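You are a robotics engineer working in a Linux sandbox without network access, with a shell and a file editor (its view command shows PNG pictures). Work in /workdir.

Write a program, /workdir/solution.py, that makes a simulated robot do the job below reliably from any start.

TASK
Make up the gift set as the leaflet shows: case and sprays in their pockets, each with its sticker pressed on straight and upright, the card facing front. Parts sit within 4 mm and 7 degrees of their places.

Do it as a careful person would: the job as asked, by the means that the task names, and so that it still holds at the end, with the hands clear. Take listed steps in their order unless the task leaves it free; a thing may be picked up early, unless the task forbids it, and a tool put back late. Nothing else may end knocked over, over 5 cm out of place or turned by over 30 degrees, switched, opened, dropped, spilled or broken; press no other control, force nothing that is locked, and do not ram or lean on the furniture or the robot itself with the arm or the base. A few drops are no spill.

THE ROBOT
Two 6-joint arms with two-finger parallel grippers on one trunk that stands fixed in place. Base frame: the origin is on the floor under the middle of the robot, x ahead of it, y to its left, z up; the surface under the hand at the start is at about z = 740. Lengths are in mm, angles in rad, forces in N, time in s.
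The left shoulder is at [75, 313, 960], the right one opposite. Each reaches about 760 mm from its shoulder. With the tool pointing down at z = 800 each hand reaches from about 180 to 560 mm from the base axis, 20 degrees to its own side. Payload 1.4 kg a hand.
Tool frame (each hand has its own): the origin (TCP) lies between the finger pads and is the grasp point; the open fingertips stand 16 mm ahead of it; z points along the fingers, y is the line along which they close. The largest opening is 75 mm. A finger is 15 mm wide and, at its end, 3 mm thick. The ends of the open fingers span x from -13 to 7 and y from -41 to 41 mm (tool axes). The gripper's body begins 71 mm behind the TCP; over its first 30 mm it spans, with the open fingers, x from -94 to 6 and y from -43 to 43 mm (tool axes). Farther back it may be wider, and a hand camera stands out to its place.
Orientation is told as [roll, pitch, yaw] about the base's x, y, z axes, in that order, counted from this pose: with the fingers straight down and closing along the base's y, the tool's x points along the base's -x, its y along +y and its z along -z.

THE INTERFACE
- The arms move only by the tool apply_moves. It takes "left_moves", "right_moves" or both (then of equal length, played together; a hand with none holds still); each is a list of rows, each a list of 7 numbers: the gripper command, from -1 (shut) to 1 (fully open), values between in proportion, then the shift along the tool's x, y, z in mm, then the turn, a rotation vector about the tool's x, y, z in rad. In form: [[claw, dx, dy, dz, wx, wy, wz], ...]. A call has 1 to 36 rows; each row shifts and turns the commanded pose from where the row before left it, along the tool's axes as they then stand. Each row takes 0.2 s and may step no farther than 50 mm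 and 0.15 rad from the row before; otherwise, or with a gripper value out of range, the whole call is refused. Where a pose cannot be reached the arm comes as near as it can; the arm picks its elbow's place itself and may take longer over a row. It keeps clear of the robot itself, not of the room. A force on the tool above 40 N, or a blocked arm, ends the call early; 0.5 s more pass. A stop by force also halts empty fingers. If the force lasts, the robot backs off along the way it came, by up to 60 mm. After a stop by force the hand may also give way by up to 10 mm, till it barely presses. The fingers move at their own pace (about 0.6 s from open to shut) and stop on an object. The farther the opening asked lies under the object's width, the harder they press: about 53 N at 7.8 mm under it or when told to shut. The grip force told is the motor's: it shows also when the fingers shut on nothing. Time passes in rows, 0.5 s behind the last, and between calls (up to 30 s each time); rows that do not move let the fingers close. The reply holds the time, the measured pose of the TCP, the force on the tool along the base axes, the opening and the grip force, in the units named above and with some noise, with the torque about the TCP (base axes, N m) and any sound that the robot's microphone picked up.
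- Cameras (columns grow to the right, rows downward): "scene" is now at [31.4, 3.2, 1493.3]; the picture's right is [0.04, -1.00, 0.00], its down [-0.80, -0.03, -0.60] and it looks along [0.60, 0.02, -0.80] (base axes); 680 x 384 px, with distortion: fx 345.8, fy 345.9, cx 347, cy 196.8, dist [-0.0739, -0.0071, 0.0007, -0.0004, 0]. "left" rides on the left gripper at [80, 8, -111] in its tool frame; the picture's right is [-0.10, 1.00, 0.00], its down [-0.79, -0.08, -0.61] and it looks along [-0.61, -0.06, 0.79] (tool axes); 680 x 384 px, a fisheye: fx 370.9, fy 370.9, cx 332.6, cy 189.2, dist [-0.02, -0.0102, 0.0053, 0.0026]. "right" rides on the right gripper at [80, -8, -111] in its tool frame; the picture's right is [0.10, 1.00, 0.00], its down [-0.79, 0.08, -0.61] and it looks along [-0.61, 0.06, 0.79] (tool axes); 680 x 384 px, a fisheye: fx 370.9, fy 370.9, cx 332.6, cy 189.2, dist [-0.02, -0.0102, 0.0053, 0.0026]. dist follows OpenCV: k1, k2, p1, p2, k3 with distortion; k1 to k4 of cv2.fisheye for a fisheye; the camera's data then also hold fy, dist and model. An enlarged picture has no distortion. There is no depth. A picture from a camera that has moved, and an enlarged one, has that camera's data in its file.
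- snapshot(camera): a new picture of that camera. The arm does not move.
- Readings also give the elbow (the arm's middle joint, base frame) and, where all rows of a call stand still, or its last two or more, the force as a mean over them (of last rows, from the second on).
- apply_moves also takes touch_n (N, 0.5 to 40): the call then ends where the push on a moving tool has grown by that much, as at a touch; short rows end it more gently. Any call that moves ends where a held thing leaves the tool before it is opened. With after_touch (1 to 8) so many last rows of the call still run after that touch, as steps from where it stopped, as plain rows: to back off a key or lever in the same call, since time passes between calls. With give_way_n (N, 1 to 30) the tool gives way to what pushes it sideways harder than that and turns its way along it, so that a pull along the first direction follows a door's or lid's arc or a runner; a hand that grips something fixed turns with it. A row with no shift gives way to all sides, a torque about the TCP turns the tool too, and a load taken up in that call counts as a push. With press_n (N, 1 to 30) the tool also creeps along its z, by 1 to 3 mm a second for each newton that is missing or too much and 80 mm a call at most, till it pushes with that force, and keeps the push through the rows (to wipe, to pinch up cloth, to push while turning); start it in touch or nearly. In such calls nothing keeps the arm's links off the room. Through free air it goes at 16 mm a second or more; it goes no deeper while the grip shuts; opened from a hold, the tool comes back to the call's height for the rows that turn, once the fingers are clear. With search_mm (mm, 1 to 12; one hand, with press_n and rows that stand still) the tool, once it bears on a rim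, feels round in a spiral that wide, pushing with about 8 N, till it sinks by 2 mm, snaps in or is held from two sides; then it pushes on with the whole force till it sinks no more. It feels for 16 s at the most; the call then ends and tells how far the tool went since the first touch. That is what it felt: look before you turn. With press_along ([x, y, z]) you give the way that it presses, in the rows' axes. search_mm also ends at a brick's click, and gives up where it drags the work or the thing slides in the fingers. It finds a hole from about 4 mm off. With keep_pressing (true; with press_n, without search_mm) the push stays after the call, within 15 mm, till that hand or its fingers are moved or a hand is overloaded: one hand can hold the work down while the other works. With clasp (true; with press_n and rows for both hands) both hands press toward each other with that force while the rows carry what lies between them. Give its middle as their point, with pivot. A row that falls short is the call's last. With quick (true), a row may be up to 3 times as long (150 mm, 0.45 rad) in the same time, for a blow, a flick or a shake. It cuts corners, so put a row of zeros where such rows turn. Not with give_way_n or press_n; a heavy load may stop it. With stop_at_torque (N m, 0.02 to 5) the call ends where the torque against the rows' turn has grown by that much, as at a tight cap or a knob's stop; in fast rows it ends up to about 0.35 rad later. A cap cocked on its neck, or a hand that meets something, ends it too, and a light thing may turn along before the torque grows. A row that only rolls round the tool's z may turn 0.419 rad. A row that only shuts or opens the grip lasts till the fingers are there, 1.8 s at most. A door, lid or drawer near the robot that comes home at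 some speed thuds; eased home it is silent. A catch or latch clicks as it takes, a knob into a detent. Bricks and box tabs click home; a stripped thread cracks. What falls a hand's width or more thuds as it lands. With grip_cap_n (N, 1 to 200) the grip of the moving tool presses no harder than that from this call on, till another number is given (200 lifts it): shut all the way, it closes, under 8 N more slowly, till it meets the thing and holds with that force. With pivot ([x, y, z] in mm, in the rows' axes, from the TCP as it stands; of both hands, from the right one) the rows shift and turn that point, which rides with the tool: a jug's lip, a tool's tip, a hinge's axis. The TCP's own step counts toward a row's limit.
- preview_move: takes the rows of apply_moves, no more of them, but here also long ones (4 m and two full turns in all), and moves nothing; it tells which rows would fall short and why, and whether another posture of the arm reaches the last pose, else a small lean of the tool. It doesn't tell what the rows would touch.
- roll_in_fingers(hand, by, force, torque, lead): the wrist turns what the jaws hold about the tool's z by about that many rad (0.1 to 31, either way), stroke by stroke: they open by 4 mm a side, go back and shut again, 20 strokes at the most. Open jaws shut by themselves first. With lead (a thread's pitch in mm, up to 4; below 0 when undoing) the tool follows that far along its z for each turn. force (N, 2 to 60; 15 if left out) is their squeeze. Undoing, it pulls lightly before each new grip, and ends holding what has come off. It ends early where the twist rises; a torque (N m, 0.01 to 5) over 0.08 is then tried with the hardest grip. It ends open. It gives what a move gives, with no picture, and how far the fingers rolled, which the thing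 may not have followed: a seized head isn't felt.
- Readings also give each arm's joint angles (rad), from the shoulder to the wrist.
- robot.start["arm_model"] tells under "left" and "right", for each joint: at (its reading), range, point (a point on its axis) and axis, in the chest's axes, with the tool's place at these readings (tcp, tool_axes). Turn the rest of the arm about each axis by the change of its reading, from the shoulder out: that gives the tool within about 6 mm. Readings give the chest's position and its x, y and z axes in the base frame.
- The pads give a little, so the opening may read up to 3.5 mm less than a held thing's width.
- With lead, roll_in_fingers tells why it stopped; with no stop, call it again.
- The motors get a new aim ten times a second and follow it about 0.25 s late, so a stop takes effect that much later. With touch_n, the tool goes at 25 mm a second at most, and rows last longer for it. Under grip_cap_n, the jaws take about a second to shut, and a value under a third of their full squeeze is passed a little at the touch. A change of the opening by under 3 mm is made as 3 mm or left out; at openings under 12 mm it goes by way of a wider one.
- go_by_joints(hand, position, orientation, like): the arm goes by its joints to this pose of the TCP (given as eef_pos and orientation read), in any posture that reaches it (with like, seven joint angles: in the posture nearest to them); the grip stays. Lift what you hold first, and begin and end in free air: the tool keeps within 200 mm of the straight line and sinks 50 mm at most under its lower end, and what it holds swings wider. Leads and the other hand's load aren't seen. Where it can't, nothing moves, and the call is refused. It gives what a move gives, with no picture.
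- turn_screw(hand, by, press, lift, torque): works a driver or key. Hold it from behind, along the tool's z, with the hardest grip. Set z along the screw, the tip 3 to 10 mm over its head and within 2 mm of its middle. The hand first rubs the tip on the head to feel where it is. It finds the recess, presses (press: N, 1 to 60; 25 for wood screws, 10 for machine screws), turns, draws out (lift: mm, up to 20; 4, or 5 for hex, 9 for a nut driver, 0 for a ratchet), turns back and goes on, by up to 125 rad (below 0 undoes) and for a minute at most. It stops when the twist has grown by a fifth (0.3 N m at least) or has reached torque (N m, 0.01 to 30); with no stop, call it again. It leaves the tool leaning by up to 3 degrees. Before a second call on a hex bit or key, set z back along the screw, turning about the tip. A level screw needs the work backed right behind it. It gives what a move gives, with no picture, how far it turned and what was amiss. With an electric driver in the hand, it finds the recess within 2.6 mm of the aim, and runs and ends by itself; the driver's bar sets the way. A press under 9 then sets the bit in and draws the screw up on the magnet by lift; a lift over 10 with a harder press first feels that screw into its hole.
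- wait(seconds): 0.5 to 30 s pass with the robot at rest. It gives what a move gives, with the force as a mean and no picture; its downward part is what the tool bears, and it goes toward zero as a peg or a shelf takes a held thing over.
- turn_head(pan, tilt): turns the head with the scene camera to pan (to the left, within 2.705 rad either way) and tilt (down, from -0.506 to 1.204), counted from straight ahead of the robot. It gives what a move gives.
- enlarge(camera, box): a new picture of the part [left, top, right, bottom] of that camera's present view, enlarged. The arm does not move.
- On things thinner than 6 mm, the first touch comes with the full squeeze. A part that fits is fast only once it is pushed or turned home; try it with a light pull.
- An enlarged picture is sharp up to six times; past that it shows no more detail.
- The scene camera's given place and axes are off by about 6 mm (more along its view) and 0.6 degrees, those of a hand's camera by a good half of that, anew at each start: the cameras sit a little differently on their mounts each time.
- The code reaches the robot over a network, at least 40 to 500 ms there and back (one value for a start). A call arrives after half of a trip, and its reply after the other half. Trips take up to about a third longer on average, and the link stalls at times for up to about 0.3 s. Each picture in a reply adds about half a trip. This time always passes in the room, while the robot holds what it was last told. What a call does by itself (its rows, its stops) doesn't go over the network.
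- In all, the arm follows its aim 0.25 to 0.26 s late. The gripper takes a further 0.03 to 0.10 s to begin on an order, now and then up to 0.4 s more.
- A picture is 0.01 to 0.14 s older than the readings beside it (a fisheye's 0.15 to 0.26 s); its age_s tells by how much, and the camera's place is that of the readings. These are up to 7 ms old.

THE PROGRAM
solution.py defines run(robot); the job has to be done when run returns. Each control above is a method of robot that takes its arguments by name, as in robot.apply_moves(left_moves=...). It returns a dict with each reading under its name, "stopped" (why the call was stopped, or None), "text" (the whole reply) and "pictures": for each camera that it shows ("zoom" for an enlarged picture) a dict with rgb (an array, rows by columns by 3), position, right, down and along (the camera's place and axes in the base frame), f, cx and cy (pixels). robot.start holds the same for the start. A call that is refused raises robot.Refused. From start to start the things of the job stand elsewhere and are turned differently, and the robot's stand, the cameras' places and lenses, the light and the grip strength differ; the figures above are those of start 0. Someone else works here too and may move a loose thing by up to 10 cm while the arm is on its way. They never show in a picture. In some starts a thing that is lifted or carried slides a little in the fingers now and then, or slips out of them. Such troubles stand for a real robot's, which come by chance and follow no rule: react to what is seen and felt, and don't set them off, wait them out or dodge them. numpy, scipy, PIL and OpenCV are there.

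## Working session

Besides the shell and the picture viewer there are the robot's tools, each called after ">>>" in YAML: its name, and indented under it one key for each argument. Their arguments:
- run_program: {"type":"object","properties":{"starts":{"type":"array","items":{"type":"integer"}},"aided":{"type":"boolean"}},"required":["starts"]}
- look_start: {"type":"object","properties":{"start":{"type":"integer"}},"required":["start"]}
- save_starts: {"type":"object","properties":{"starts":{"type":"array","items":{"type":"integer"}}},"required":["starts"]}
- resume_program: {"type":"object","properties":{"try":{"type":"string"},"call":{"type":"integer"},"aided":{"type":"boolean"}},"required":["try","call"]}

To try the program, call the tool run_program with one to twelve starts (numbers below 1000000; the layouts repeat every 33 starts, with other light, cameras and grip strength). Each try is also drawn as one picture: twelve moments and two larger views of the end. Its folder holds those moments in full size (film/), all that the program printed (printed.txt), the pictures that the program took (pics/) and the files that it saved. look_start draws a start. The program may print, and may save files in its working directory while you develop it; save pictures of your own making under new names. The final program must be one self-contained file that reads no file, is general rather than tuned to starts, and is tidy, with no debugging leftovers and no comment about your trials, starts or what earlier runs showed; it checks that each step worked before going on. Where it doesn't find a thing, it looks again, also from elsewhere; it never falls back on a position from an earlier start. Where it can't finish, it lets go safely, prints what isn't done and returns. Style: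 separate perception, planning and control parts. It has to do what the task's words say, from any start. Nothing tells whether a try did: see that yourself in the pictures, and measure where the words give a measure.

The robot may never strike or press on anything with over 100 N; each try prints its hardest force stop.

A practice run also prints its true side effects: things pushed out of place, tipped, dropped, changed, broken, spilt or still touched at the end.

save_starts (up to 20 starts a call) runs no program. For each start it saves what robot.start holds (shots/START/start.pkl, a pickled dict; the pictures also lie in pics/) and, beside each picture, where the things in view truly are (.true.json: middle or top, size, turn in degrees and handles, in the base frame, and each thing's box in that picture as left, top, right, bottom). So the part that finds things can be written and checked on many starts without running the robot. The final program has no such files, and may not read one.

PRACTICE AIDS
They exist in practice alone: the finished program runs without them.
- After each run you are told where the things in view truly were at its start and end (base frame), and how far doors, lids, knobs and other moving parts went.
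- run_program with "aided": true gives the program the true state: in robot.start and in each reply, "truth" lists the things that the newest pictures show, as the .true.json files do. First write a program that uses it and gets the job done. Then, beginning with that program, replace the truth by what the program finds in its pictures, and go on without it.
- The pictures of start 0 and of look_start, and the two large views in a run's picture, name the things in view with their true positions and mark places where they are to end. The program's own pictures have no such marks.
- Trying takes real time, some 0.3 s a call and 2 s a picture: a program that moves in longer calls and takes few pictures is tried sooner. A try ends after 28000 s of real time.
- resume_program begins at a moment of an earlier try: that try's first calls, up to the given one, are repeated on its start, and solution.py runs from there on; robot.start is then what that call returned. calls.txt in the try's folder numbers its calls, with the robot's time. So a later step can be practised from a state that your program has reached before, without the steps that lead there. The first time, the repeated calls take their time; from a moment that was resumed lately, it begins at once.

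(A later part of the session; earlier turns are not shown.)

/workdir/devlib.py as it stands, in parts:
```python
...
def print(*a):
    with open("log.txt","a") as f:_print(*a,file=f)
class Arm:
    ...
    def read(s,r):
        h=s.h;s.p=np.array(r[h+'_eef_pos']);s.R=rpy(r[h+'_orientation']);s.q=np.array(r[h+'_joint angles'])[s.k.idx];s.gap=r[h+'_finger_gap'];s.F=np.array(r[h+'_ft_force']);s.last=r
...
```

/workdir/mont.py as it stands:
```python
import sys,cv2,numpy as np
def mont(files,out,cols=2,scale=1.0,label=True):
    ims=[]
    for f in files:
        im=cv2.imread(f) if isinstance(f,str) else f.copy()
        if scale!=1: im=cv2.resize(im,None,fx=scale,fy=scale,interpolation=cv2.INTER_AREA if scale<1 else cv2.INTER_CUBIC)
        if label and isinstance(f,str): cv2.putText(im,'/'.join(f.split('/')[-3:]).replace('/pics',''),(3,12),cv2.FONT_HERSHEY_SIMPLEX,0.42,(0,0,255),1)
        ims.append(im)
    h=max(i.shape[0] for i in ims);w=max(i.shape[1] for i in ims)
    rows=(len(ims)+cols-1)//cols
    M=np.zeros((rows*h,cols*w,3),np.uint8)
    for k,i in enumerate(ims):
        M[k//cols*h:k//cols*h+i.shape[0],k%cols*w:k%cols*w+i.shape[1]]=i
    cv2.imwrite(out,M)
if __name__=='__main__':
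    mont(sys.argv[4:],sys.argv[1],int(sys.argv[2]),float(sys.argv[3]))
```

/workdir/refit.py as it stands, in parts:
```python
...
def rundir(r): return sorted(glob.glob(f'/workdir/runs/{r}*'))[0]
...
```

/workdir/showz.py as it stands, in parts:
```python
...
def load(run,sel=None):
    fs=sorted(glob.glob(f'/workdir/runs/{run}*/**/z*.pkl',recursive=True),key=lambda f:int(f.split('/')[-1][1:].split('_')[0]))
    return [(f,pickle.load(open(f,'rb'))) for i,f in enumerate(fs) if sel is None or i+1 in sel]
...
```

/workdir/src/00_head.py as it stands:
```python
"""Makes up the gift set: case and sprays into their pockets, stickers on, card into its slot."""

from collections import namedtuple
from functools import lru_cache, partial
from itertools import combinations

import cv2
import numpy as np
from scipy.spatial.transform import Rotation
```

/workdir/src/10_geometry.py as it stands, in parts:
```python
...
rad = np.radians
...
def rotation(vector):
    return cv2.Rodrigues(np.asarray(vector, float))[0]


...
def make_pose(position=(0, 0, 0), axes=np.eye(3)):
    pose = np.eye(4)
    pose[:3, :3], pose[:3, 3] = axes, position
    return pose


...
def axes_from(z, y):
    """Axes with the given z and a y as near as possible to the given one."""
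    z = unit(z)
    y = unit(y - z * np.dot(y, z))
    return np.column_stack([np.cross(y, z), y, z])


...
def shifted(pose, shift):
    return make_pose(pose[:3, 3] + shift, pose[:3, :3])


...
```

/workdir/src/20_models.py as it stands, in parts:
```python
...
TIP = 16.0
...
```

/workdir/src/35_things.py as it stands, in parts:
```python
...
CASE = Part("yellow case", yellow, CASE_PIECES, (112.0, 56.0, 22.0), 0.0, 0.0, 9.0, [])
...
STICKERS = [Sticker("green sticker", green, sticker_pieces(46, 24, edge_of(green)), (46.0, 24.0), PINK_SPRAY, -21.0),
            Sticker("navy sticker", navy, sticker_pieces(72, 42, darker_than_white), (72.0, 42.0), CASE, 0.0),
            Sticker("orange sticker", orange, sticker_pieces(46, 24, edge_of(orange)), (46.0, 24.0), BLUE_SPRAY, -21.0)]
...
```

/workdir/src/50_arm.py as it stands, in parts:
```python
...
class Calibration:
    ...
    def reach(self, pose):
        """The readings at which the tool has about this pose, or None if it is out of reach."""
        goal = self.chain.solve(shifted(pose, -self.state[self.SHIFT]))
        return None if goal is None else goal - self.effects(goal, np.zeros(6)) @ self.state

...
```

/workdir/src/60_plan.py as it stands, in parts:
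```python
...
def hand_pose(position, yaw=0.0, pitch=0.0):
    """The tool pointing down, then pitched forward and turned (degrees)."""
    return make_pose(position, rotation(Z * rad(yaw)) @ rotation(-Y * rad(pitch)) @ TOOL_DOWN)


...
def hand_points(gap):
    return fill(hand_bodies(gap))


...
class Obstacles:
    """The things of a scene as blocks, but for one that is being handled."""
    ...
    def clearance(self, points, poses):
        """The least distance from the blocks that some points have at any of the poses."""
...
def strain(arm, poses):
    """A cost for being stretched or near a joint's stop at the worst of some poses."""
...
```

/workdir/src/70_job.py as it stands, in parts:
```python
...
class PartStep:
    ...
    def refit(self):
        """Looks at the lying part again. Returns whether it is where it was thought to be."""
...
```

>>> run_program:
  starts: [0,1,2,5,10,14]
  aided: true

```text
start 0: the program ran to its end; ended at 214 s after 151 calls; force stops 0; side effects: none; picture: runs/027_start0/film.png
truly, at the start (base frame, mm): yellow mask case middle [494.0, 172.0, 759.0], turned 89.0 degrees; pink pocket spray middle [499.0, 347.0, 765.0], turned -95.0 degrees; blue pocket spray middle [476.0, 260.0, 765.0], turned 73.0 degrees; navy sticker middle [556.0, -260.0, 814.0], turned -90.0 degrees; green sticker middle [543.0, -320.0, 814.0], turned -90.0 degrees; orange sticker middle [543.0, -200.0, 814.0], turned -90.0 degrees; yellow greeting card middle [627.0, 290.0, 811.0], turned -90.0 degrees; pen pot middle [-15.0, 630.0, 799.0], turned 180.0 degrees; sticker peel block middle [572.0, -260.0, 781.0], turned -90.0 degrees
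truly, at the end (base frame, mm): yellow mask case middle [489.0, 4.0, 774.0], turned 90.0 degrees; pink pocket spray middle [489.0, 80.0, 777.0], turned -90.0 degrees; blue pocket spray middle [487.0, -84.0, 777.0], turned -91.0 degrees; navy sticker middle [556.0, -260.0, 814.0], turned -90.0 degrees; green sticker middle [543.0, -320.0, 814.0], turned -90.0 degrees; orange sticker middle [543.0, -200.0, 814.0], turned -90.0 degrees; yellow greeting card middle [627.0, 290.0, 811.0], turned -90.0 degrees; sticker peel block middle [572.0, -260.0, 781.0], turned -90.0 degrees; gift box middle [500.0, 5.0, 760.0], turned -90.0 degrees; gift set board middle [545.0, 5.0, 753.0], turned -90.0 degrees; pen pot middle [-15.0, 630.0, 799.0], turned 180.0 degrees; gift set leaflet middle [815.0, 2.0, 873.0], turned -89.0 degrees

start 1: the program ran to its end; ended at 179 s after 131 calls; force stops 0; side effects: none; picture: runs/027_start1/film.png
truly, at the start (base frame, mm): yellow mask case middle [490.0, 142.0, 759.0], turned -88.0 degrees; pink pocket spray middle [480.0, 334.0, 765.0], turned 9.0 degrees; blue pocket spray middle [496.0, 219.0, 765.0], turned -86.0 degrees; navy sticker middle [556.0, -310.0, 814.0], turned -90.0 degrees; green sticker middle [543.0, -370.0, 814.0], turned -90.0 degrees; orange sticker middle [543.0, -250.0, 814.0], turned -90.0 degrees; yellow greeting card middle [628.0, 240.0, 811.0], turned -90.0 degrees; gift box middle [500.0, -45.0, 760.0], turned -90.0 degrees; sticker peel block middle [572.0, -310.0, 781.0], turned -90.0 degrees; gift set board middle [545.0, -45.0, 753.0], turned -90.0 degrees
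truly, at the end (base frame, mm): yellow mask case middle [489.0, -45.0, 774.0], turned -90.0 degrees; pink pocket spray middle [488.0, 30.0, 777.0], turned -90.0 degrees; blue pocket spray middle [489.0, -134.0, 777.0], turned -91.0 degrees; navy sticker middle [556.0, -310.0, 814.0], turned -90.0 degrees; green sticker middle [543.0, -370.0, 814.0], turned -90.0 degrees; orange sticker middle [543.0, -250.0, 814.0], turned -90.0 degrees; yellow greeting card middle [627.0, 240.0, 811.0], turned -90.0 degrees; sticker peel block middle [572.0, -310.0, 781.0], turned -90.0 degrees; gift box middle [500.0, -44.0, 760.0], turned -90.0 degrees; gift set board middle [545.0, -45.0, 753.0], turned -90.0 degrees; gift set leaflet middle [807.0, -84.0, 873.0], turned -89.0 degrees

start 2: the program ran to its end; ended at 163 s after 125 calls; force stops 0; side effects: none; picture: runs/027_start2/film.png
truly, at the start (base frame, mm): yellow mask case middle [490.0, 242.0, 759.0], turned -88.0 degrees; pink pocket spray middle [517.0, 426.0, 765.0], turned -17.0 degrees; blue pocket spray middle [496.0, 319.0, 765.0], turned -86.0 degrees; navy sticker middle [556.0, -210.0, 814.0], turned -90.0 degrees; green sticker middle [543.0, -270.0, 814.0], turned -90.0 degrees; orange sticker middle [543.0, -150.0, 814.0], turned -90.0 degrees; yellow greeting card middle [628.0, 340.0, 811.0], turned -90.0 degrees; pen pot middle [-15.0, 680.0, 799.0], turned 180.0 degrees; sticker peel block middle [572.0, -210.0, 781.0], turned -90.0 degrees
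truly, at the end (base frame, mm): yellow mask case middle [489.0, 56.0, 774.0], turned -90.0 degrees; pink pocket spray middle [488.0, 130.0, 777.0], turned -90.0 degrees; blue pocket spray middle [488.0, -34.0, 777.0], turned -91.0 degrees; navy sticker middle [556.0, -210.0, 814.0], turned -90.0 degrees; green sticker middle [543.0, -270.0, 814.0], turned -90.0 degrees; orange sticker middle [543.0, -150.0, 814.0], turned -90.0 degrees; yellow greeting card middle [627.0, 340.0, 811.0], turned -90.0 degrees; sticker peel block middle [572.0, -210.0, 781.0], turned -90.0 degrees; gift box middle [500.0, 55.0, 760.0], turned -90.0 degrees; gift set board middle [545.0, 55.0, 753.0], turned -90.0 degrees; pen pot middle [-15.0, 680.0, 799.0], turned 180.0 degrees; gift set leaflet middle [813.0, -4.0, 873.0], turned -91.0 degrees

start 5: the program ran to its end; ended at 217 s after 143 calls; force stops 0; side effects: none; picture: runs/027_start5/film.png
truly, at the start (base frame, mm): yellow mask case middle [490.0, 142.0, 759.0], turned -88.0 degrees; pink pocket spray middle [503.0, 337.0, 765.0], turned 28.0 degrees; blue pocket spray middle [496.0, 219.0, 765.0], turned -86.0 degrees; navy sticker middle [556.0, -310.0, 814.0], turned -90.0 degrees; green sticker middle [543.0, -370.0, 814.0], turned -90.0 degrees; orange sticker middle [543.0, -250.0, 814.0], turned -90.0 degrees; yellow greeting card middle [628.0, 240.0, 811.0], turned -90.0 degrees; pen pot middle [-15.0, 580.0, 799.0], turned 180.0 degrees; sticker peel block middle [572.0, -310.0, 781.0], turned -90.0 degrees
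truly, at the end (base frame, mm): yellow mask case middle [489.0, -45.0, 774.0], turned -90.0 degrees; pink pocket spray middle [487.0, 30.0, 777.0], turned -90.0 degrees; blue pocket spray middle [488.0, -134.0, 777.0], turned -91.0 degrees; navy sticker middle [556.0, -310.0, 814.0], turned -90.0 degrees; green sticker middle [543.0, -370.0, 814.0], turned -90.0 degrees; orange sticker middle [543.0, -250.0, 814.0], turned -90.0 degrees; yellow greeting card middle [627.0, 240.0, 811.0], turned -90.0 degrees; sticker peel block middle [572.0, -310.0, 781.0], turned -90.0 degrees; gift box middle [500.0, -45.0, 760.0], turned -90.0 degrees; gift set board middle [545.0, -45.0, 753.0], turned -90.0 degrees; pen pot middle [-15.0, 580.0, 799.0], turned 180.0 degrees; gift set leaflet middle [811.0, -62.0, 873.0], turned -89.0 degrees; marker pen middle [-70.0, 710.0, 759.0], turned -172.0 degrees

start 10: the program ran to its end; ended at 224 s after 156 calls; force stops 0; side effects: none; picture: runs/027_start10/film.png
truly, at the start (base frame, mm): yellow mask case middle [490.0, 242.0, 759.0], turned -88.0 degrees; pink pocket spray middle [470.0, 401.0, 765.0], turned 97.0 degrees; blue pocket spray middle [496.0, 319.0, 765.0], turned -86.0 degrees; navy sticker middle [556.0, -210.0, 814.0], turned -90.0 degrees; green sticker middle [543.0, -270.0, 814.0], turned -90.0 degrees; orange sticker middle [543.0, -150.0, 814.0], turned -90.0 degrees; yellow greeting card middle [628.0, 340.0, 811.0], turned -90.0 degrees; pen pot middle [-15.0, 680.0, 799.0], turned 180.0 degrees; sticker peel block middle [572.0, -210.0, 781.0], turned -90.0 degrees
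truly, at the end (base frame, mm): yellow mask case middle [486.0, 55.0, 774.0], turned -90.0 degrees; pink pocket spray middle [487.0, 130.0, 777.0], turned -90.0 degrees; blue pocket spray middle [486.0, -34.0, 777.0], turned -90.0 degrees; navy sticker middle [556.0, -210.0, 814.0], turned -90.0 degrees; green sticker middle [543.0, -270.0, 814.0], turned -90.0 degrees; orange sticker middle [543.0, -150.0, 814.0], turned -90.0 degrees; yellow greeting card middle [627.0, 340.0, 811.0], turned -90.0 degrees; sticker peel block middle [572.0, -210.0, 781.0], turned -90.0 degrees; gift box middle [499.0, 55.0, 760.0], turned -90.0 degrees; gift set board middle [545.0, 55.0, 753.0], turned -90.0 degrees; pen pot middle [-15.0, 680.0, 799.0], turned 180.0 degrees; gift set leaflet middle [811.0, 48.0, 873.0], turned -88.0 degrees

start 14: the program ran to its end; ended at 190 s after 132 calls; force stops 0; side effects: none; picture: runs/027_start14/film.png
truly, at the start (base frame, mm): yellow mask case middle [490.0, 242.0, 759.0], turned -88.0 degrees; pink pocket spray middle [514.0, 420.0, 765.0], turned 20.0 degrees; blue pocket spray middle [496.0, 319.0, 765.0], turned -86.0 degrees; navy sticker middle [556.0, -210.0, 814.0], turned -90.0 degrees; green sticker middle [543.0, -270.0, 814.0], turned -90.0 degrees; orange sticker middle [543.0, -150.0, 814.0], turned -90.0 degrees; yellow greeting card middle [628.0, 340.0, 811.0], turned -90.0 degrees; pen pot middle [-15.0, 680.0, 799.0], turned 180.0 degrees; sticker peel block middle [572.0, -210.0, 781.0], turned -90.0 degrees
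truly, at the end (base frame, mm): yellow mask case middle [487.0, 56.0, 774.0], turned -90.0 degrees; pink pocket spray middle [489.0, 130.0, 777.0], turned -90.0 degrees; blue pocket spray middle [487.0, -34.0, 777.0], turned -90.0 degrees; navy sticker middle [556.0, -210.0, 814.0], turned -90.0 degrees; green sticker middle [543.0, -270.0, 814.0], turned -90.0 degrees; orange sticker middle [543.0, -150.0, 814.0], turned -90.0 degrees; yellow greeting card middle [627.0, 340.0, 811.0], turned -90.0 degrees; sticker peel block middle [572.0, -210.0, 781.0], turned -90.0 degrees; gift box middle [500.0, 55.0, 760.0], turned -90.0 degrees; gift set board middle [545.0, 55.0, 753.0], turned -90.0 degrees; gift set leaflet middle [816.0, -6.0, 873.0], turned -87.0 degrees; pen pot middle [-15.0, 680.0, 799.0], turned 180.0 degrees
```

```bash
cd /workdir; ls; ls runs; grep -c TROUBLE runs/027*/log.txt; grep CHECKPOINT runs/027*/log.txt
```

```text
__pycache__
build.sh
cal.pkl
calposes.py
data.py
dev.py
devlib.py
ed.py
exp.py
explib.py
fit0.py
fr.py
gen_cal.py
home0.py
kin.py
lg.sh
mont.py
off.py
pics
plot.py
refit.py
runs
sends.py
shots
showf.py
showz.py
solution.py
src
start0
t1.py
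t10.py
t11.py
t12.py
t13.py
t14.py
t15.py
t16.py
t17.py
t2.py
t20.py
t21.py
t3.py
t4.py
t5.py
t6.py
t7.py
t8.py
t9.py
viz.py
002_start0
003_start0
004_start0
005_start0
006_start0
006_start4
006_start9
007_start4
008_start9
009_start9
010_start9
011_start9
012_start9
013_start9
014_start9
015_start9
016_start1
017_start13
017_start2
017_start5
017_start9
018_start13
019_start13
020_start13
021_start13
022_start13
023_start13
024_start0
024_start1
024_start10
024_start14
024_start16
024_start18
024_start19
024_start2
024_start3
024_start5
024_start6
024_start9
025_start5
026_start0
026_start5
027_start0
027_start1
027_start10
027_start14
027_start2
027_start5
runs/027_start0/log.txt:0
runs/027_start1/log.txt:0
runs/027_start10/log.txt:0
runs/027_start14/log.txt:0
runs/027_start2/log.txt:0
runs/027_start5/log.txt:0
runs/027_start0/log.txt:[39 47s] CHECKPOINT prepared call 39
runs/027_start0/log.txt:[151 214s] CHECKPOINT parts call 151
runs/027_start1/log.txt:[41 50s] CHECKPOINT prepared call 41
runs/027_start1/log.txt:[131 179s] CHECKPOINT parts call 131
runs/027_start10/log.txt:[39 49s] CHECKPOINT prepared call 39
runs/027_start10/log.txt:[156 224s] CHECKPOINT parts call 156
runs/027_start14/log.txt:[39 54s] CHECKPOINT prepared call 39
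runs/027_start14/log.txt:[132 190s] CHECKPOINT parts call 132
runs/027_start2/log.txt:[39 47s] CHECKPOINT prepared call 39
runs/027_start2/log.txt:[125 163s] CHECKPOINT parts call 125
runs/027_start5/log.txt:[41 58s] CHECKPOINT prepared call 41
runs/027_start5/log.txt:[143 216s] CHECKPOINT parts call 143
```

```bash
cd /workdir && ls runs/013_start9 runs/015_start9 | grep -v -E '^(v|f)[0-9]' | head -40; for r in 012 013 014 015; do echo == $r; grep -v ' fit ' runs/${r}_start9/log.txt | cut -c1-220 | head -24; done
```

```text
runs/013_start9:
calls.txt
cp_laid.pkl
cp_over.pkl
film
film.png
log.txt
pics
printed.txt
solution.py

runs/015_start9:
calls.txt
cp_card.pkl
cp_overcard.pkl
film
film.png
log.txt
pics
printed.txt
sends.pkl
solution.py
== 012
[128 158s] view 1 lookbox 
[130 160s] view 2 lookbox 
[132 162s] view 3 lookbox 
[143 173s] view 4 near 
[149 178s] view 5 near 
[150 178s] view 6 run 
[150 178s] CHECKPOINT atsticker call 150
[151 180s] 0.0 [-0.6 -0.1  0. ]
[152 180s] view 7 near 
[153 182s] [-0.7 -0.4 -0.5] [ 543. -321.  818.] rpy[0. 0. 0.]
[154 182s] view 8 near 
[155 183s] [-0.7 -0.5 -3.3] [ 545. -321.  822.] rpy[0. 0. 0.]
[156 183s] view 9 near 
[157 184s] [-1.5 -0.2 -3.5] [ 548. -320.  828.] rpy[0. 0. 0.]
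[158 184s] view 10 near 
[159 185s] [-0.7 -1.  -4.7] [ 554. -321.  838.] rpy[ 0.  0. -1.]
[160 185s] view 11 near 
[161 186s] [ 0.3  0.8 -3.4] [ 560. -318.  849.] rpy[0. 0. 0.]
[162 186s] view 12 near 
[163 189s] [-0.3  1.1 -3.5] [ 560. -322.  868.] rpy[0. 0. 0.]
[164 189s] view 13 near 
[165 189s] view 14 run 
[165 189s] CHECKPOINT peeled call 165
== 013
[171 201s] view 1 lookbox 
[182 210s] view 2 lookbox 
[191 218s] view 3 near 
[193 218s] view 4 obs 
[193 218s] [467.0, 84.0, 811.0] -90.0 26 tip [457.65  86.75 816.43] [1.  0.8 0.4] 0.0
[193 218s] CHECKPOINT over call 193
[197 221s] view 5 near 
[198 221s] view 6 obs 
[198 221s] [468.0, 84.0, 803.0] -91.0 22 tip [457.91  86.4  807.55] [-0.4  0.1  0.9] 0.0
[201 224s] view 7 near 
[202 224s] view 8 obs 
[202 224s] [467.0, 85.0, 801.0] -90.0 15 tip [456.33  87.27 802.89] [-0.5 -1.2  1.9] 0.0
[206 227s] view 9 near 
[207 227s] view 10 obs 
[207 227s] [467.0, 84.0, 799.0] -91.0 3 tip [455.38  87.06 799.61] [-0.4 -1.6  3.1] 0.0
[212 231s] view 11 near 
[213 231s] view 12 obs 
[213 231s] [467.0, 85.0, 798.0] -90.0 1 tip [455.4   87.98 797.93] [0.6 0.9 2.8] 0.0
[213 231s] CHECKPOINT laid call 213
[215 233s] view 13 near 
[216 233s] view 14 obs 
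[216 233s] [467.0, 86.0, 799.0] -91.0 1 tip [456.47  88.98 800.15] [ 0.  -0.7  2.1] 5.9
[219 235s] view 15 near 
[220 235s] view 16 obs 
== 014
[216 233s] view 1 lookbox 
[222 238s] view 2 near 
[224 238s] view 3 obs 
[224 238s] [466.0, 85.0, 798.0] -90.0 5 tip [455.16  88.   797.37] [0.6 0.9 2.8] 0.0 L [476.7   85.33 799.92] [-5.1  2.4 -0.6]
[228 242s] view 4 near 
[229 242s] view 5 obs 
[229 242s] [466.0, 85.0, 798.0] -90.0 5 tip [455.13  88.03 797.37] [0.6 0.9 2.8] 0.0 L [476.84  84.82 795.05] [ 5.7 -2.1  5.4]
[231 244s] view 6 near 
[232 244s] view 7 obs 
[232 244s] [466.0, 85.0, 798.0] -90.0 5 tip [455.13  88.03 797.37] [0.6 0.9 2.8] 0.0 L [476.95  84.78 794.93] [ 1.1 -0.9  3.8]
[234 245s] view 8 near 
[235 245s] view 9 obs 
[235 245s] [466.0, 85.0, 798.0] -90.0 5 tip [455.13  88.03 797.37] [0.6 0.9 2.8] 0.0 L [476.97  84.73 794.85] [ 2.3 -0.9  5.8]
[237 247s] view 10 near 
[239 247s] view 11 obs 
[239 247s] [466.0, 85.0, 798.0] -90.0 5 tip [455.13  88.03 797.37] [0.6 0.9 2.8] 0.0 L [476.11  85.09 794.3 ] [ 3.8 -1.4  7.4]
[241 249s] view 12 near 
[242 249s] view 13 obs 
[242 249s] [467.0, 85.0, 799.0] -90.0 5 tip [455.7   87.98 798.78] [0.8 0.8 2.7] 5.7 L [476.31  84.84 794.36] [ 3.8 -1.4  7.4]
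[244 251s] view 14 near 
[245 251s] view 15 obs 
[245 251s] [466.0, 85.0, 798.0] -90.0 5 tip [453.32  88.11 800.74] [ 4.2  3.7 -2.2] 5.7 L [476.32  84.6  794.29] [ 3.8 -1.4  7.4]
[247 253s] view 16 near 
[248 253s] view 17 obs 
== 015
[263 264s] 486 [485.9   84.69 794.35] [ 0.2 -0.1 10.1]
[264 264s] view 1 run 
[264 264s] ([466.0, 84.0, 794.0], -90.0, 0) ([488.0, 79.0, 777.0], -90.0, 0) ([500.0, 5.0, 760.0], -90.0, 0)
[274 325s] 480 [475.04  85.83 794.61] [-3.2  2.   7.7]
[276 325s] view 2 run 
[276 325s] ([467.0, 85.0, 794.0], -90.0, 0) ([489.0, 80.0, 777.0], -90.0, 0) ([501.0, 5.0, 760.0], -90.0, 0)
[286 383s] 470 [470.55  84.63 794.74] [-7.2  3.2  7.7]
[288 383s] view 3 run 
[288 383s] ([465.0, 85.0, 794.0], -90.0, 0) ([487.0, 80.0, 777.0], -90.0, 0) ([500.0, 5.0, 760.0], -90.0, 0)
[292 389s] 460 [459.1   83.35 794.51] [-1.1  0.3  8.1]
[293 389s] view 4 run 
[293 389s] ([465.0, 85.0, 794.0], -90.0, 0) ([487.0, 80.0, 777.0], -90.0, 0) ([500.0, 5.0, 760.0], -90.0, 0)
[303 444s] 452 [459.62  78.86 795.39] [-4.1  1.4  6.7]
[304 444s] view 5 run 
[304 444s] ([466.0, 84.0, 794.0], -90.0, 0) ([488.0, 79.0, 777.0], -90.0, 0) ([500.0, 5.0, 760.0], -90.0, 0)
[308 449s] 447 [451.98  82.91 794.97] [-0.4  1.1  9. ]
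[309 449s] view 6 run 
[309 449s] ([466.0, 84.0, 794.0], -90.0, 0) ([487.0, 80.0, 777.0], -90.0, 0) ([500.0, 5.0, 760.0], -90.0, 0)
[313 454s] view 7 run 
[329 524s] CHECKPOINT overcard call 329
[331 524s] view 8 near 
[332 524s] view 9 obs 
[332 524s] ([627.0, 290.0, 811.0], -90.0, 4) [601.78 334.07 851.64] [0.5 0.3 1.1] 24.0
[352 589s] view 10 near 
```

View /workdir/runs/015_start9/film.png

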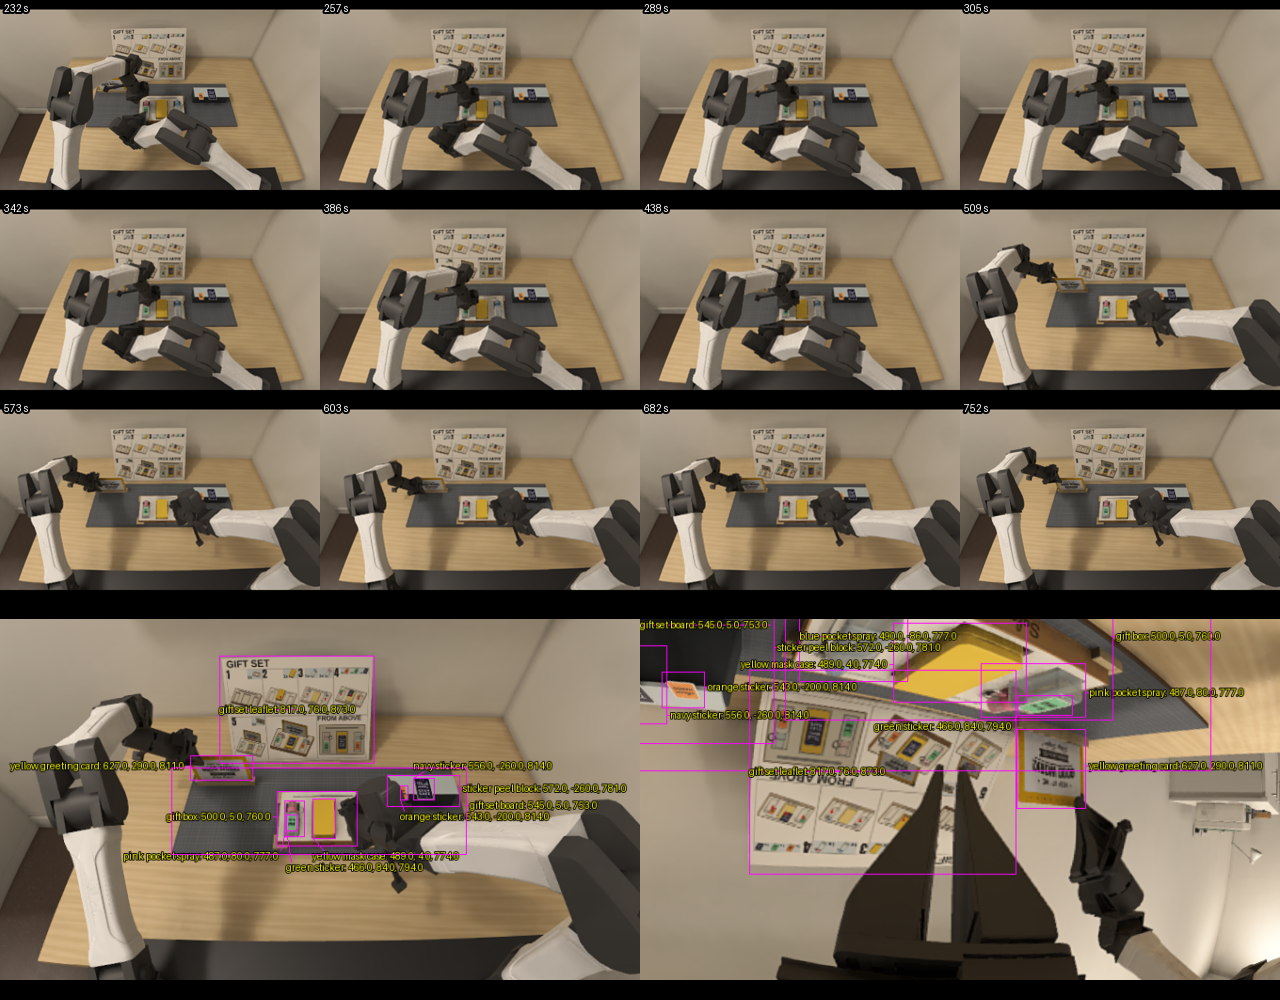

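```bash
cd /workdir && for r in 012 013 014; do echo "== $r"; sed -n '/^def run/,$p' runs/${r}_start9/solution.py | cut -c1-260; done; python showf.py 014_start9 4 0.5 v2,3,8,9,12,13,16,17; cp pics/a.png pics/b.png; python showf.py 012_start9 4 0.5 v4,5,6,7,9,11,13,14
```

```text
== 012
def run(robot):
    robot=Spy(robot);L,R,CL,CR,H,done=restore('011_start9','parts')
    R.grip(20)
    R.swing(tipat([440,-200,900],30))
    for p in ([440,-80,880],[450,0,850],[470,-100,860]):
        R.swing(tipat(p,30));lookbox(CR,done)
    S=np.array([520,-320,814.3]);th=25
    R.swing(tipat(S+[-25,0,20],th));R.move(tipat(S+[-12,0,0],th));R.settle(tipat(S+[-12,0,0],th));near(CR)
    R.glide(tipat(S+[11,0,0],th),8);R.settle(tipat(S+[11,0,0],th));near(CR);H.look([S+[20,0,0]],50)
    checkpoint('atsticker',(L,R,CL,CR,H,done))
    R.grip(0);log(R.gap,R.force);near(CR)
    for d in ([12,0,4],[14,0,10],[18,0,18],[24,0,28],[30,0,40],[30,0,60]):
        R.move(tipat(S+d,th),speed=4);log(R.force,fmt(tpose(robot,'green')));near(CR,45)
    H.look([S+[40,0,50]],50)
    checkpoint('peeled',(L,R,CL,CR,H,done))
== 013
def run(robot):
    robot=Spy(robot);L,R,CL,CR,H,done=restore('012_start9','peeled')
    F=np.array([490,87,794.]);free=35
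    def at(a,th=25,up=0): return tipat(F+[-free*np.cos(rad(a)),0,free*np.sin(rad(a))+up],th)
    L.grip(0);L.swing(down([480,200,900],-90,20));L.move(down([480,130,850],-90,20))
    R.swing(at(25,up=50));lookbox(CR,done);R.move(at(25,up=14));R.settle(at(25,up=10));lookbox(CR,done);R.settle(at(25,up=8))
    def obs(): near(CR,35);CL.look([F+[-25,0,8]],35);t=robot.truth['green sticker'];log(t['centre'],t['yaw'],t['tilt'],'tip',transform(R.pose,[0,0,16]),R.force,R.gap)
    obs();checkpoint('over',(L,R,CL,CR,H,done))
    for a in (25,16,8,4):
        R.glide(at(a),4);R.settle(at(a),tries=3);obs()
    checkpoint('laid',(L,R,CL,CR,H,done))
    R.grip(6);obs()
    for d in (6,12,20,30):
        R.move(shifted(at(4),[-d,0,0]),speed=3);obs()
== 014
def run(robot):
    robot=Spy(robot);L,R,CL,CR,H,done=restore('013_start9','laid')
    F=np.array([490,87,794.]);free=35
    def at(a,th=25,up=0): return tipat(F+[-free*np.cos(rad(a)),0,free*np.sin(rad(a))+up],th)
    def obs(): near(CR,40);CL.look([F+[-25,0,8]],35);t=robot.truth['green sticker'];log(t['centre'],t['yaw'],t['tilt'],'tip',transform(R.pose,[0,0,16]),R.force,R.gap,'L',transform(L.pose,[5,0,16]),L.force)
    P=lambda x,z: presser([x,85,794+z],-90,20)
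    L.move(P(478,25));lookbox(CL,done);L.move(P(478,10));L.settle(P(478,6));obs()
    L.glide(P(478,-2),4);obs()
    for k in range(3):
        L.send([L.aim+np.linalg.solve(L.chain.jacobian(L.joints),[0,0,-2.5,0,0,0])]);obs()
    R.grip(6);obs()
    for d in (6,12,20,30):
        R.move(shifted(at(4),[-d,0,2]),speed=3);obs()
    R.move(shifted(at(4),[-60,0,30]))
    L.move(P(478,10));obs()
    checkpoint('pinned',(L,R,CL,CR,H,done))
```

View /workdir/pics/a.png

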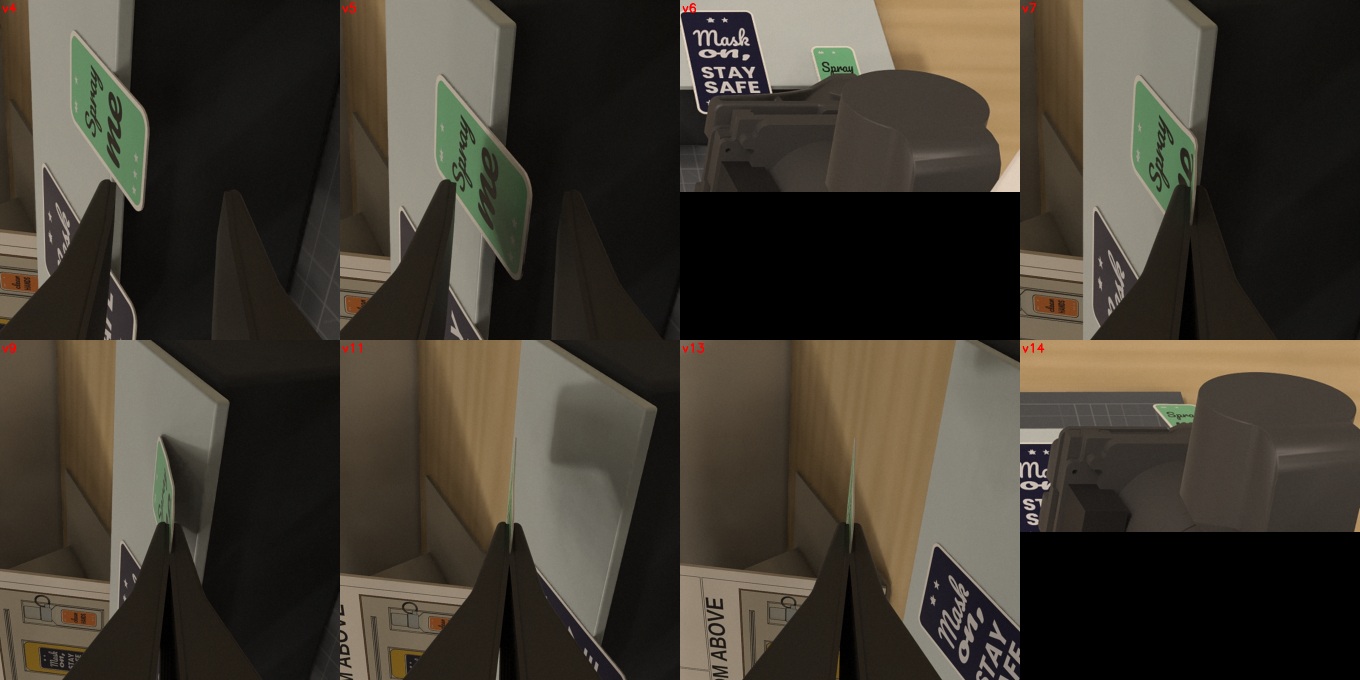

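View /workdir/pics/b.png

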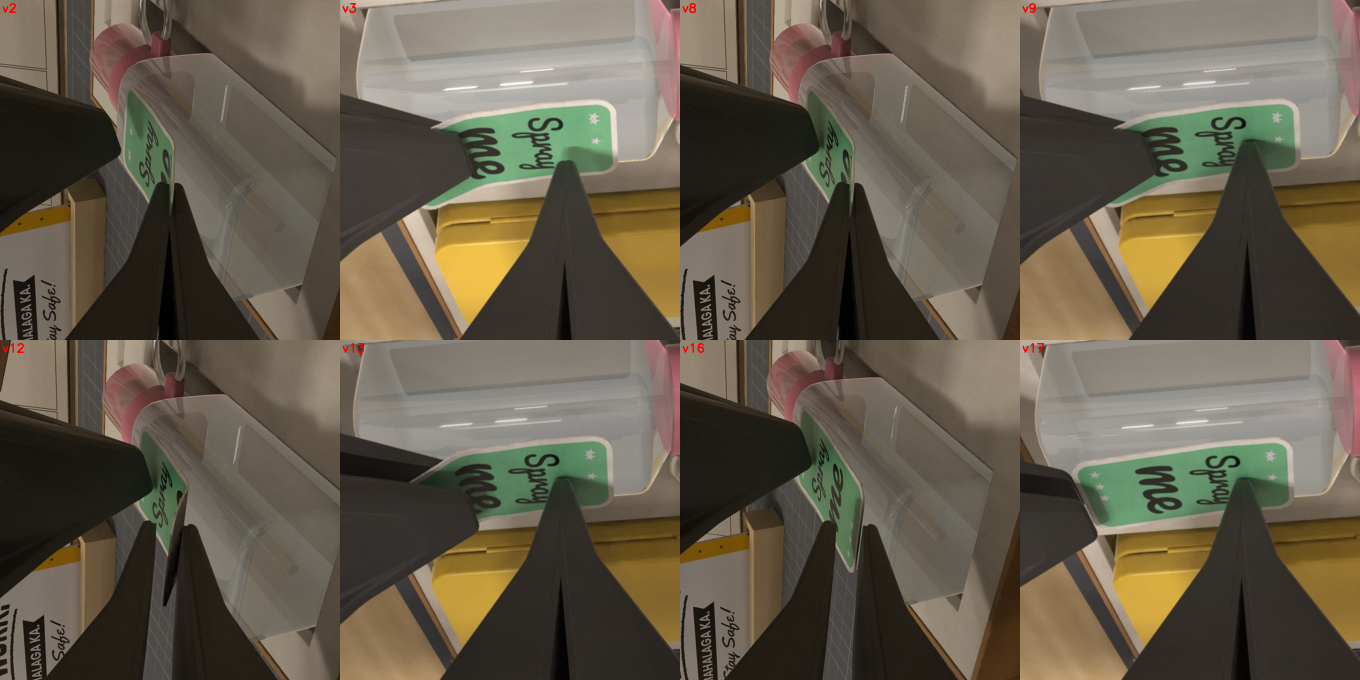

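```bash
cd /workdir && cat t17.py | head -20; cat >> refit.py <<'EOF'
class _U(pickle.Unpickler):
    def persistent_load(s,i): return None if i=='robot' else globals()[i[2:]]
    def find_class(s,m,n): return globals()[n] if n in globals() and not m.startswith(('numpy','scipy','builtins','copyreg')) else super().find_class(m,n)
def cp(r,name): return _U(open(rundir(r)+'/cp_%s.pkl'%name,'rb')).load()[1]
EOF
cat > t22.py <<'EOF'
exec(open('/workdir/refit.py').read())
def at_tip(p,A): return make_pose(p,A)@make_pose([0,0,-TIP])
def pin(p,th): return at_tip(p,axes_from([np.cos(rad(th)),0,-np.sin(rad(th))],-Z))
for r in('027_start1','027_start0','027_start2'):
    W=cp(r,'parts');S=W.scene;print(r,S.box[:3,3])
    for st in STICKERS:
        P=S.places[st.name]@pin([11-st.size[0]/2,0,0],25);G=S.places[st.part.name]@make_pose([st.middle,0,st.part.size[2]/2])
        Q=G@pin([11-st.size[0]/2,0,3],25)
        print(' ',st.name[:5],'R',['%.1f'%strain(W.right,[T]) for T in(shifted(P,[-45,0,20]),P,shifted(P,[33,0,90]),Q,shifted(Q,[-60,0,30]))],W.right.calibration.reach(P),W.right.calibration.reach(Q),'clr %.1f'%Obstacles(S,st.part).clearance(hand_points(0),[Q]),
          'L',['%.1f'%strain(W.left,[G@hand_pose([x,0,z],-90,p) for x in(-st.size[0]/2,st.size[0]/2) for z in(0,70)]) for p in(-10,0,10,20)],W.left.calibration.reach(G@hand_pose([0,0,16],-90,0)))
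EOF
python t22.py
```

```text
from data import *
class R0:
    def __init__(s,n): s.start=start(n)
for s in STARTS:
    v=ds(s,7);S=Scene(None);S.box=boxpose(v);A=Arm(R0(s),'left');S.card=make_pose([628,285+S.box[1,3],750])
    for p,n in zip(PARTS,('case','blue','pink')): S.places[p.name]=tp(v,n)
    for p in STICKERS: S.places[p.name]=tp(v,p.name)
    out=[]
    for p in PARTS:
      for k in range(3):
        t=time.time()
        try: T=plan_transfer(A,S,p)
        except Trouble as e: out.append(str(e));break
        z=T.grasp[:3,2];out.append('%s p%.0f f%d o%d %.1fs'%(p.name[:4],np.degrees(np.arctan2(z[0],-z[2])),T.grasp[1,1]<0,T.opening,time.time()-t))
        S.places[p.name]=T.goal
        if S.is_seated(p): break
        out[-1]+=' via %s %.0f'%(T.goal[:3,3].round(),np.degrees(yaw_of(T.goal)))
    print(s,S.box[1,3],' | '.join(out))
print(len(hand_points(75)))
027_start1 [500.1 -41.1 772. ]
  green R ['0.0', '0.0', '0.0', '0.0', '0.0'] [-0.1  0.6  2.5 -1.2  1.5 -1.6] [ 1.1  0.9  1.8 -0.4  2.5 -1. ] clr 24.0 L ['inf', 'inf', '3.8', '0.2'] [ 0.7  1.2  0.7  1.3  1.6 -0.9]
  navy  R ['0.0', '0.0', '0.0', '0.0', '0.0'] [ 0.1  0.7  2.5 -1.2  1.7 -1.5] [ 0.9  0.8  2.1 -0.7  2.4 -1.1] clr 15.3 L ['inf', 'inf', 'inf', 'inf'] None
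  orang R ['0.0', '0.0', '0.0', '0.0', '0.0'] [ 0.3  0.7  2.5 -1.2  1.9 -1.5] [ 0.8  0.7  2.4 -1.   2.3 -1.2] clr 24.6 L ['inf', 'inf', 'inf', 'inf'] None
027_start0 [515.6  -2.7 772. ]
  green R ['0.0', '0.0', '0.0', '0.0', '0.0'] [ 0.1  0.7  2.5 -1.1  1.6 -1.5] [ 1.1  1.1  1.5 -0.2  2.5 -0.9] clr 24.7 L ['inf', '3.2', '0.1', '0.0'] [ 0.5  1.   1.   1.1  1.5 -1. ]
  navy  R ['0.0', '0.0', '0.0', '0.0', '0.0'] [ 0.3  0.7  2.4 -1.1  1.8 -1.4] [ 1.   0.9  1.9 -0.5  2.4 -1. ] clr 15.6 L ['inf', 'inf', 'inf', 'inf'] None
  orang R ['0.0', '0.0', '0.0', '0.0', '0.0'] [ 0.4  0.7  2.3 -1.   2.  -1.4] [ 0.9  0.8  2.2 -0.8  2.3 -1.1] clr 24.6 L ['inf', 'inf', 'inf', 'inf'] None
027_start2 [496.9  56.3 772. ]
  green R ['0.0', '0.0', '0.0', '0.0', '0.0'] [ 0.3  0.7  2.5 -1.2  1.9 -1.5] [ 1.2  1.2  1.1  0.   2.6 -0.9] clr 24.1 L ['inf', '0.1', '0.0', '0.0'] [ 0.5  0.9  1.2  1.1  1.6 -1.1]
  navy  R ['0.0', '0.0', '0.0', '0.0', '0.0'] [ 0.5  0.7  2.4 -1.1  2.  -1.4] [ 1.1  1.   1.6 -0.3  2.5 -1. ] clr 15.3 L ['inf', 'inf', 'inf', '2.4'] [ 0.6  1.2  0.6  1.3  1.5 -1. ]
  orang R ['0.0', '0.0', '0.0', '0.0', '0.0'] [ 0.6  0.7  2.3 -0.9  2.1 -1.3] [ 1.   0.8  2.  -0.6  2.5 -1. ] clr 23.8 L ['inf', 'inf', 'inf', 'inf'] None
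```

```bash
cd /workdir && cat > t22.py <<'EOF'
exec(open('/workdir/refit.py').read())
def at_tip(p,A): return make_pose(p,A)@make_pose([0,0,-TIP])
def pin(p,th): return at_tip(p,axes_from([np.cos(rad(th)),0,-np.sin(rad(th))],-Z))
class RA: gap=0
for r in('027_start1',):
    W=cp(r,'parts');S=W.scene;print(r,S.box[:3,3])
    for st in STICKERS[1:]:
        G=S.places[st.part.name]@make_pose([st.middle,0,st.part.size[2]/2])
        RA.pose=G@pin([11-st.size[0]/2,0,3],25);O=Obstacles(S,st.part,RA)
        for az in(-90,-70,-50):
          for lean in(25,35,45):
            out=[]
            for roll in(-120,-90,-60,-30,0,30,60,90,120):
                A=hand_pose([0,0,0],az,lean)[:3,:3]@rotation(Z*rad(roll))
                T=G@at_tip([11 if st.part is not CASE else 5,0,2],A);s=strain(W.left,[T,shifted(T,[10,-10,0]),shifted(T,[0,0,25])])
                P=hand_points(0);out.append('%4.1f/%3.0f'%(s,O.clearance(P[P[:,2]<-10],[T])) if s<9 else '   -    ')
            print(st.name[:4],az,lean,*out)
EOF
python t22.py
```

```text
027_start1 [500.1 -41.1 772. ]
navy -90 25    -        -        -        -        -      0.4/ 24  1.2/ -1    -        -    
navy -90 35  0.6/ 14  4.0/  3    -      1.5/ 24  0.2/ 25  0.0/ 24  1.2/ -5    -        -    
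navy -90 45  0.0/  3  0.3/ -5  0.3/  9  0.0/ 22  0.0/ 18  0.0/ 15  1.0/-11    -        -    
navy -70 25  0.0/ 22  0.3/ 11  1.3/ -4  1.7/ -6  0.7/ 23  0.0/ 24  0.0/ -0    -        -    
navy -70 35  0.0/ 12  0.0/ -3  0.0/-12  0.0/ -1  0.0/ 19  0.0/ 12  0.0/ -8    -        -    
navy -70 45  0.0/ -1  0.0/-12  0.0/-11  0.0/ -2  0.0/  8  0.0/ -0  0.0/-12    -        -    
navy -50 25  0.0/ 16  0.0/ 10  0.0/-13  0.2/-13  0.2/ -6  0.0/ 19  0.0/  8  0.0/-12    -    
navy -50 35  0.0/  0  0.0/ -6  0.0/-22  0.0/-12  0.0/ -6  0.0/  5  0.0/ -4  0.0/-13    -    
navy -50 45  0.0/-11  0.0/-20  0.0/-28  0.0/-12  0.0/-10  0.0/ -8  0.0/-12  0.0/-12    -    
oran -90 25    -        -        -        -        -        -      3.5/ -1    -        -    
oran -90 35    -        -        -        -        -      1.0/ 19  0.0/ -7    -        -    
oran -90 45  0.9/ 12    -        -      3.9/ 13  0.4/  9  0.0/ 11  0.0/-11    -        -    
oran -70 25  1.3/ 20    -        -        -        -        -      1.0/ -3  1.6/-11    -    
oran -70 35  0.0/  9  0.2/ -6  1.0/-11  1.4/ -4  0.7/ 14  0.0/ 10  0.0/-11  1.4/-12    -    
oran -70 45  0.0/ -4  0.0/-16  0.0/-11  0.0/ -4  0.0/  5  0.0/ -3  0.0/-11  0.9/-12    -    
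oran -50 25  0.8/ 13  0.6/  7    -        -        -        -      2.1/  3  0.1/-15    -    
oran -50 35  0.9/ -3  0.0/ -9  0.0/-28  0.1/-12  0.1/ -7  0.0/ -1  0.0/ -7  0.0/-20    -    
oran -50 45  1.1/-11  0.0/-26  0.0/-33  0.0/-11  0.0/-12  0.0/-11  0.0/-12  0.0/-18    -    
```

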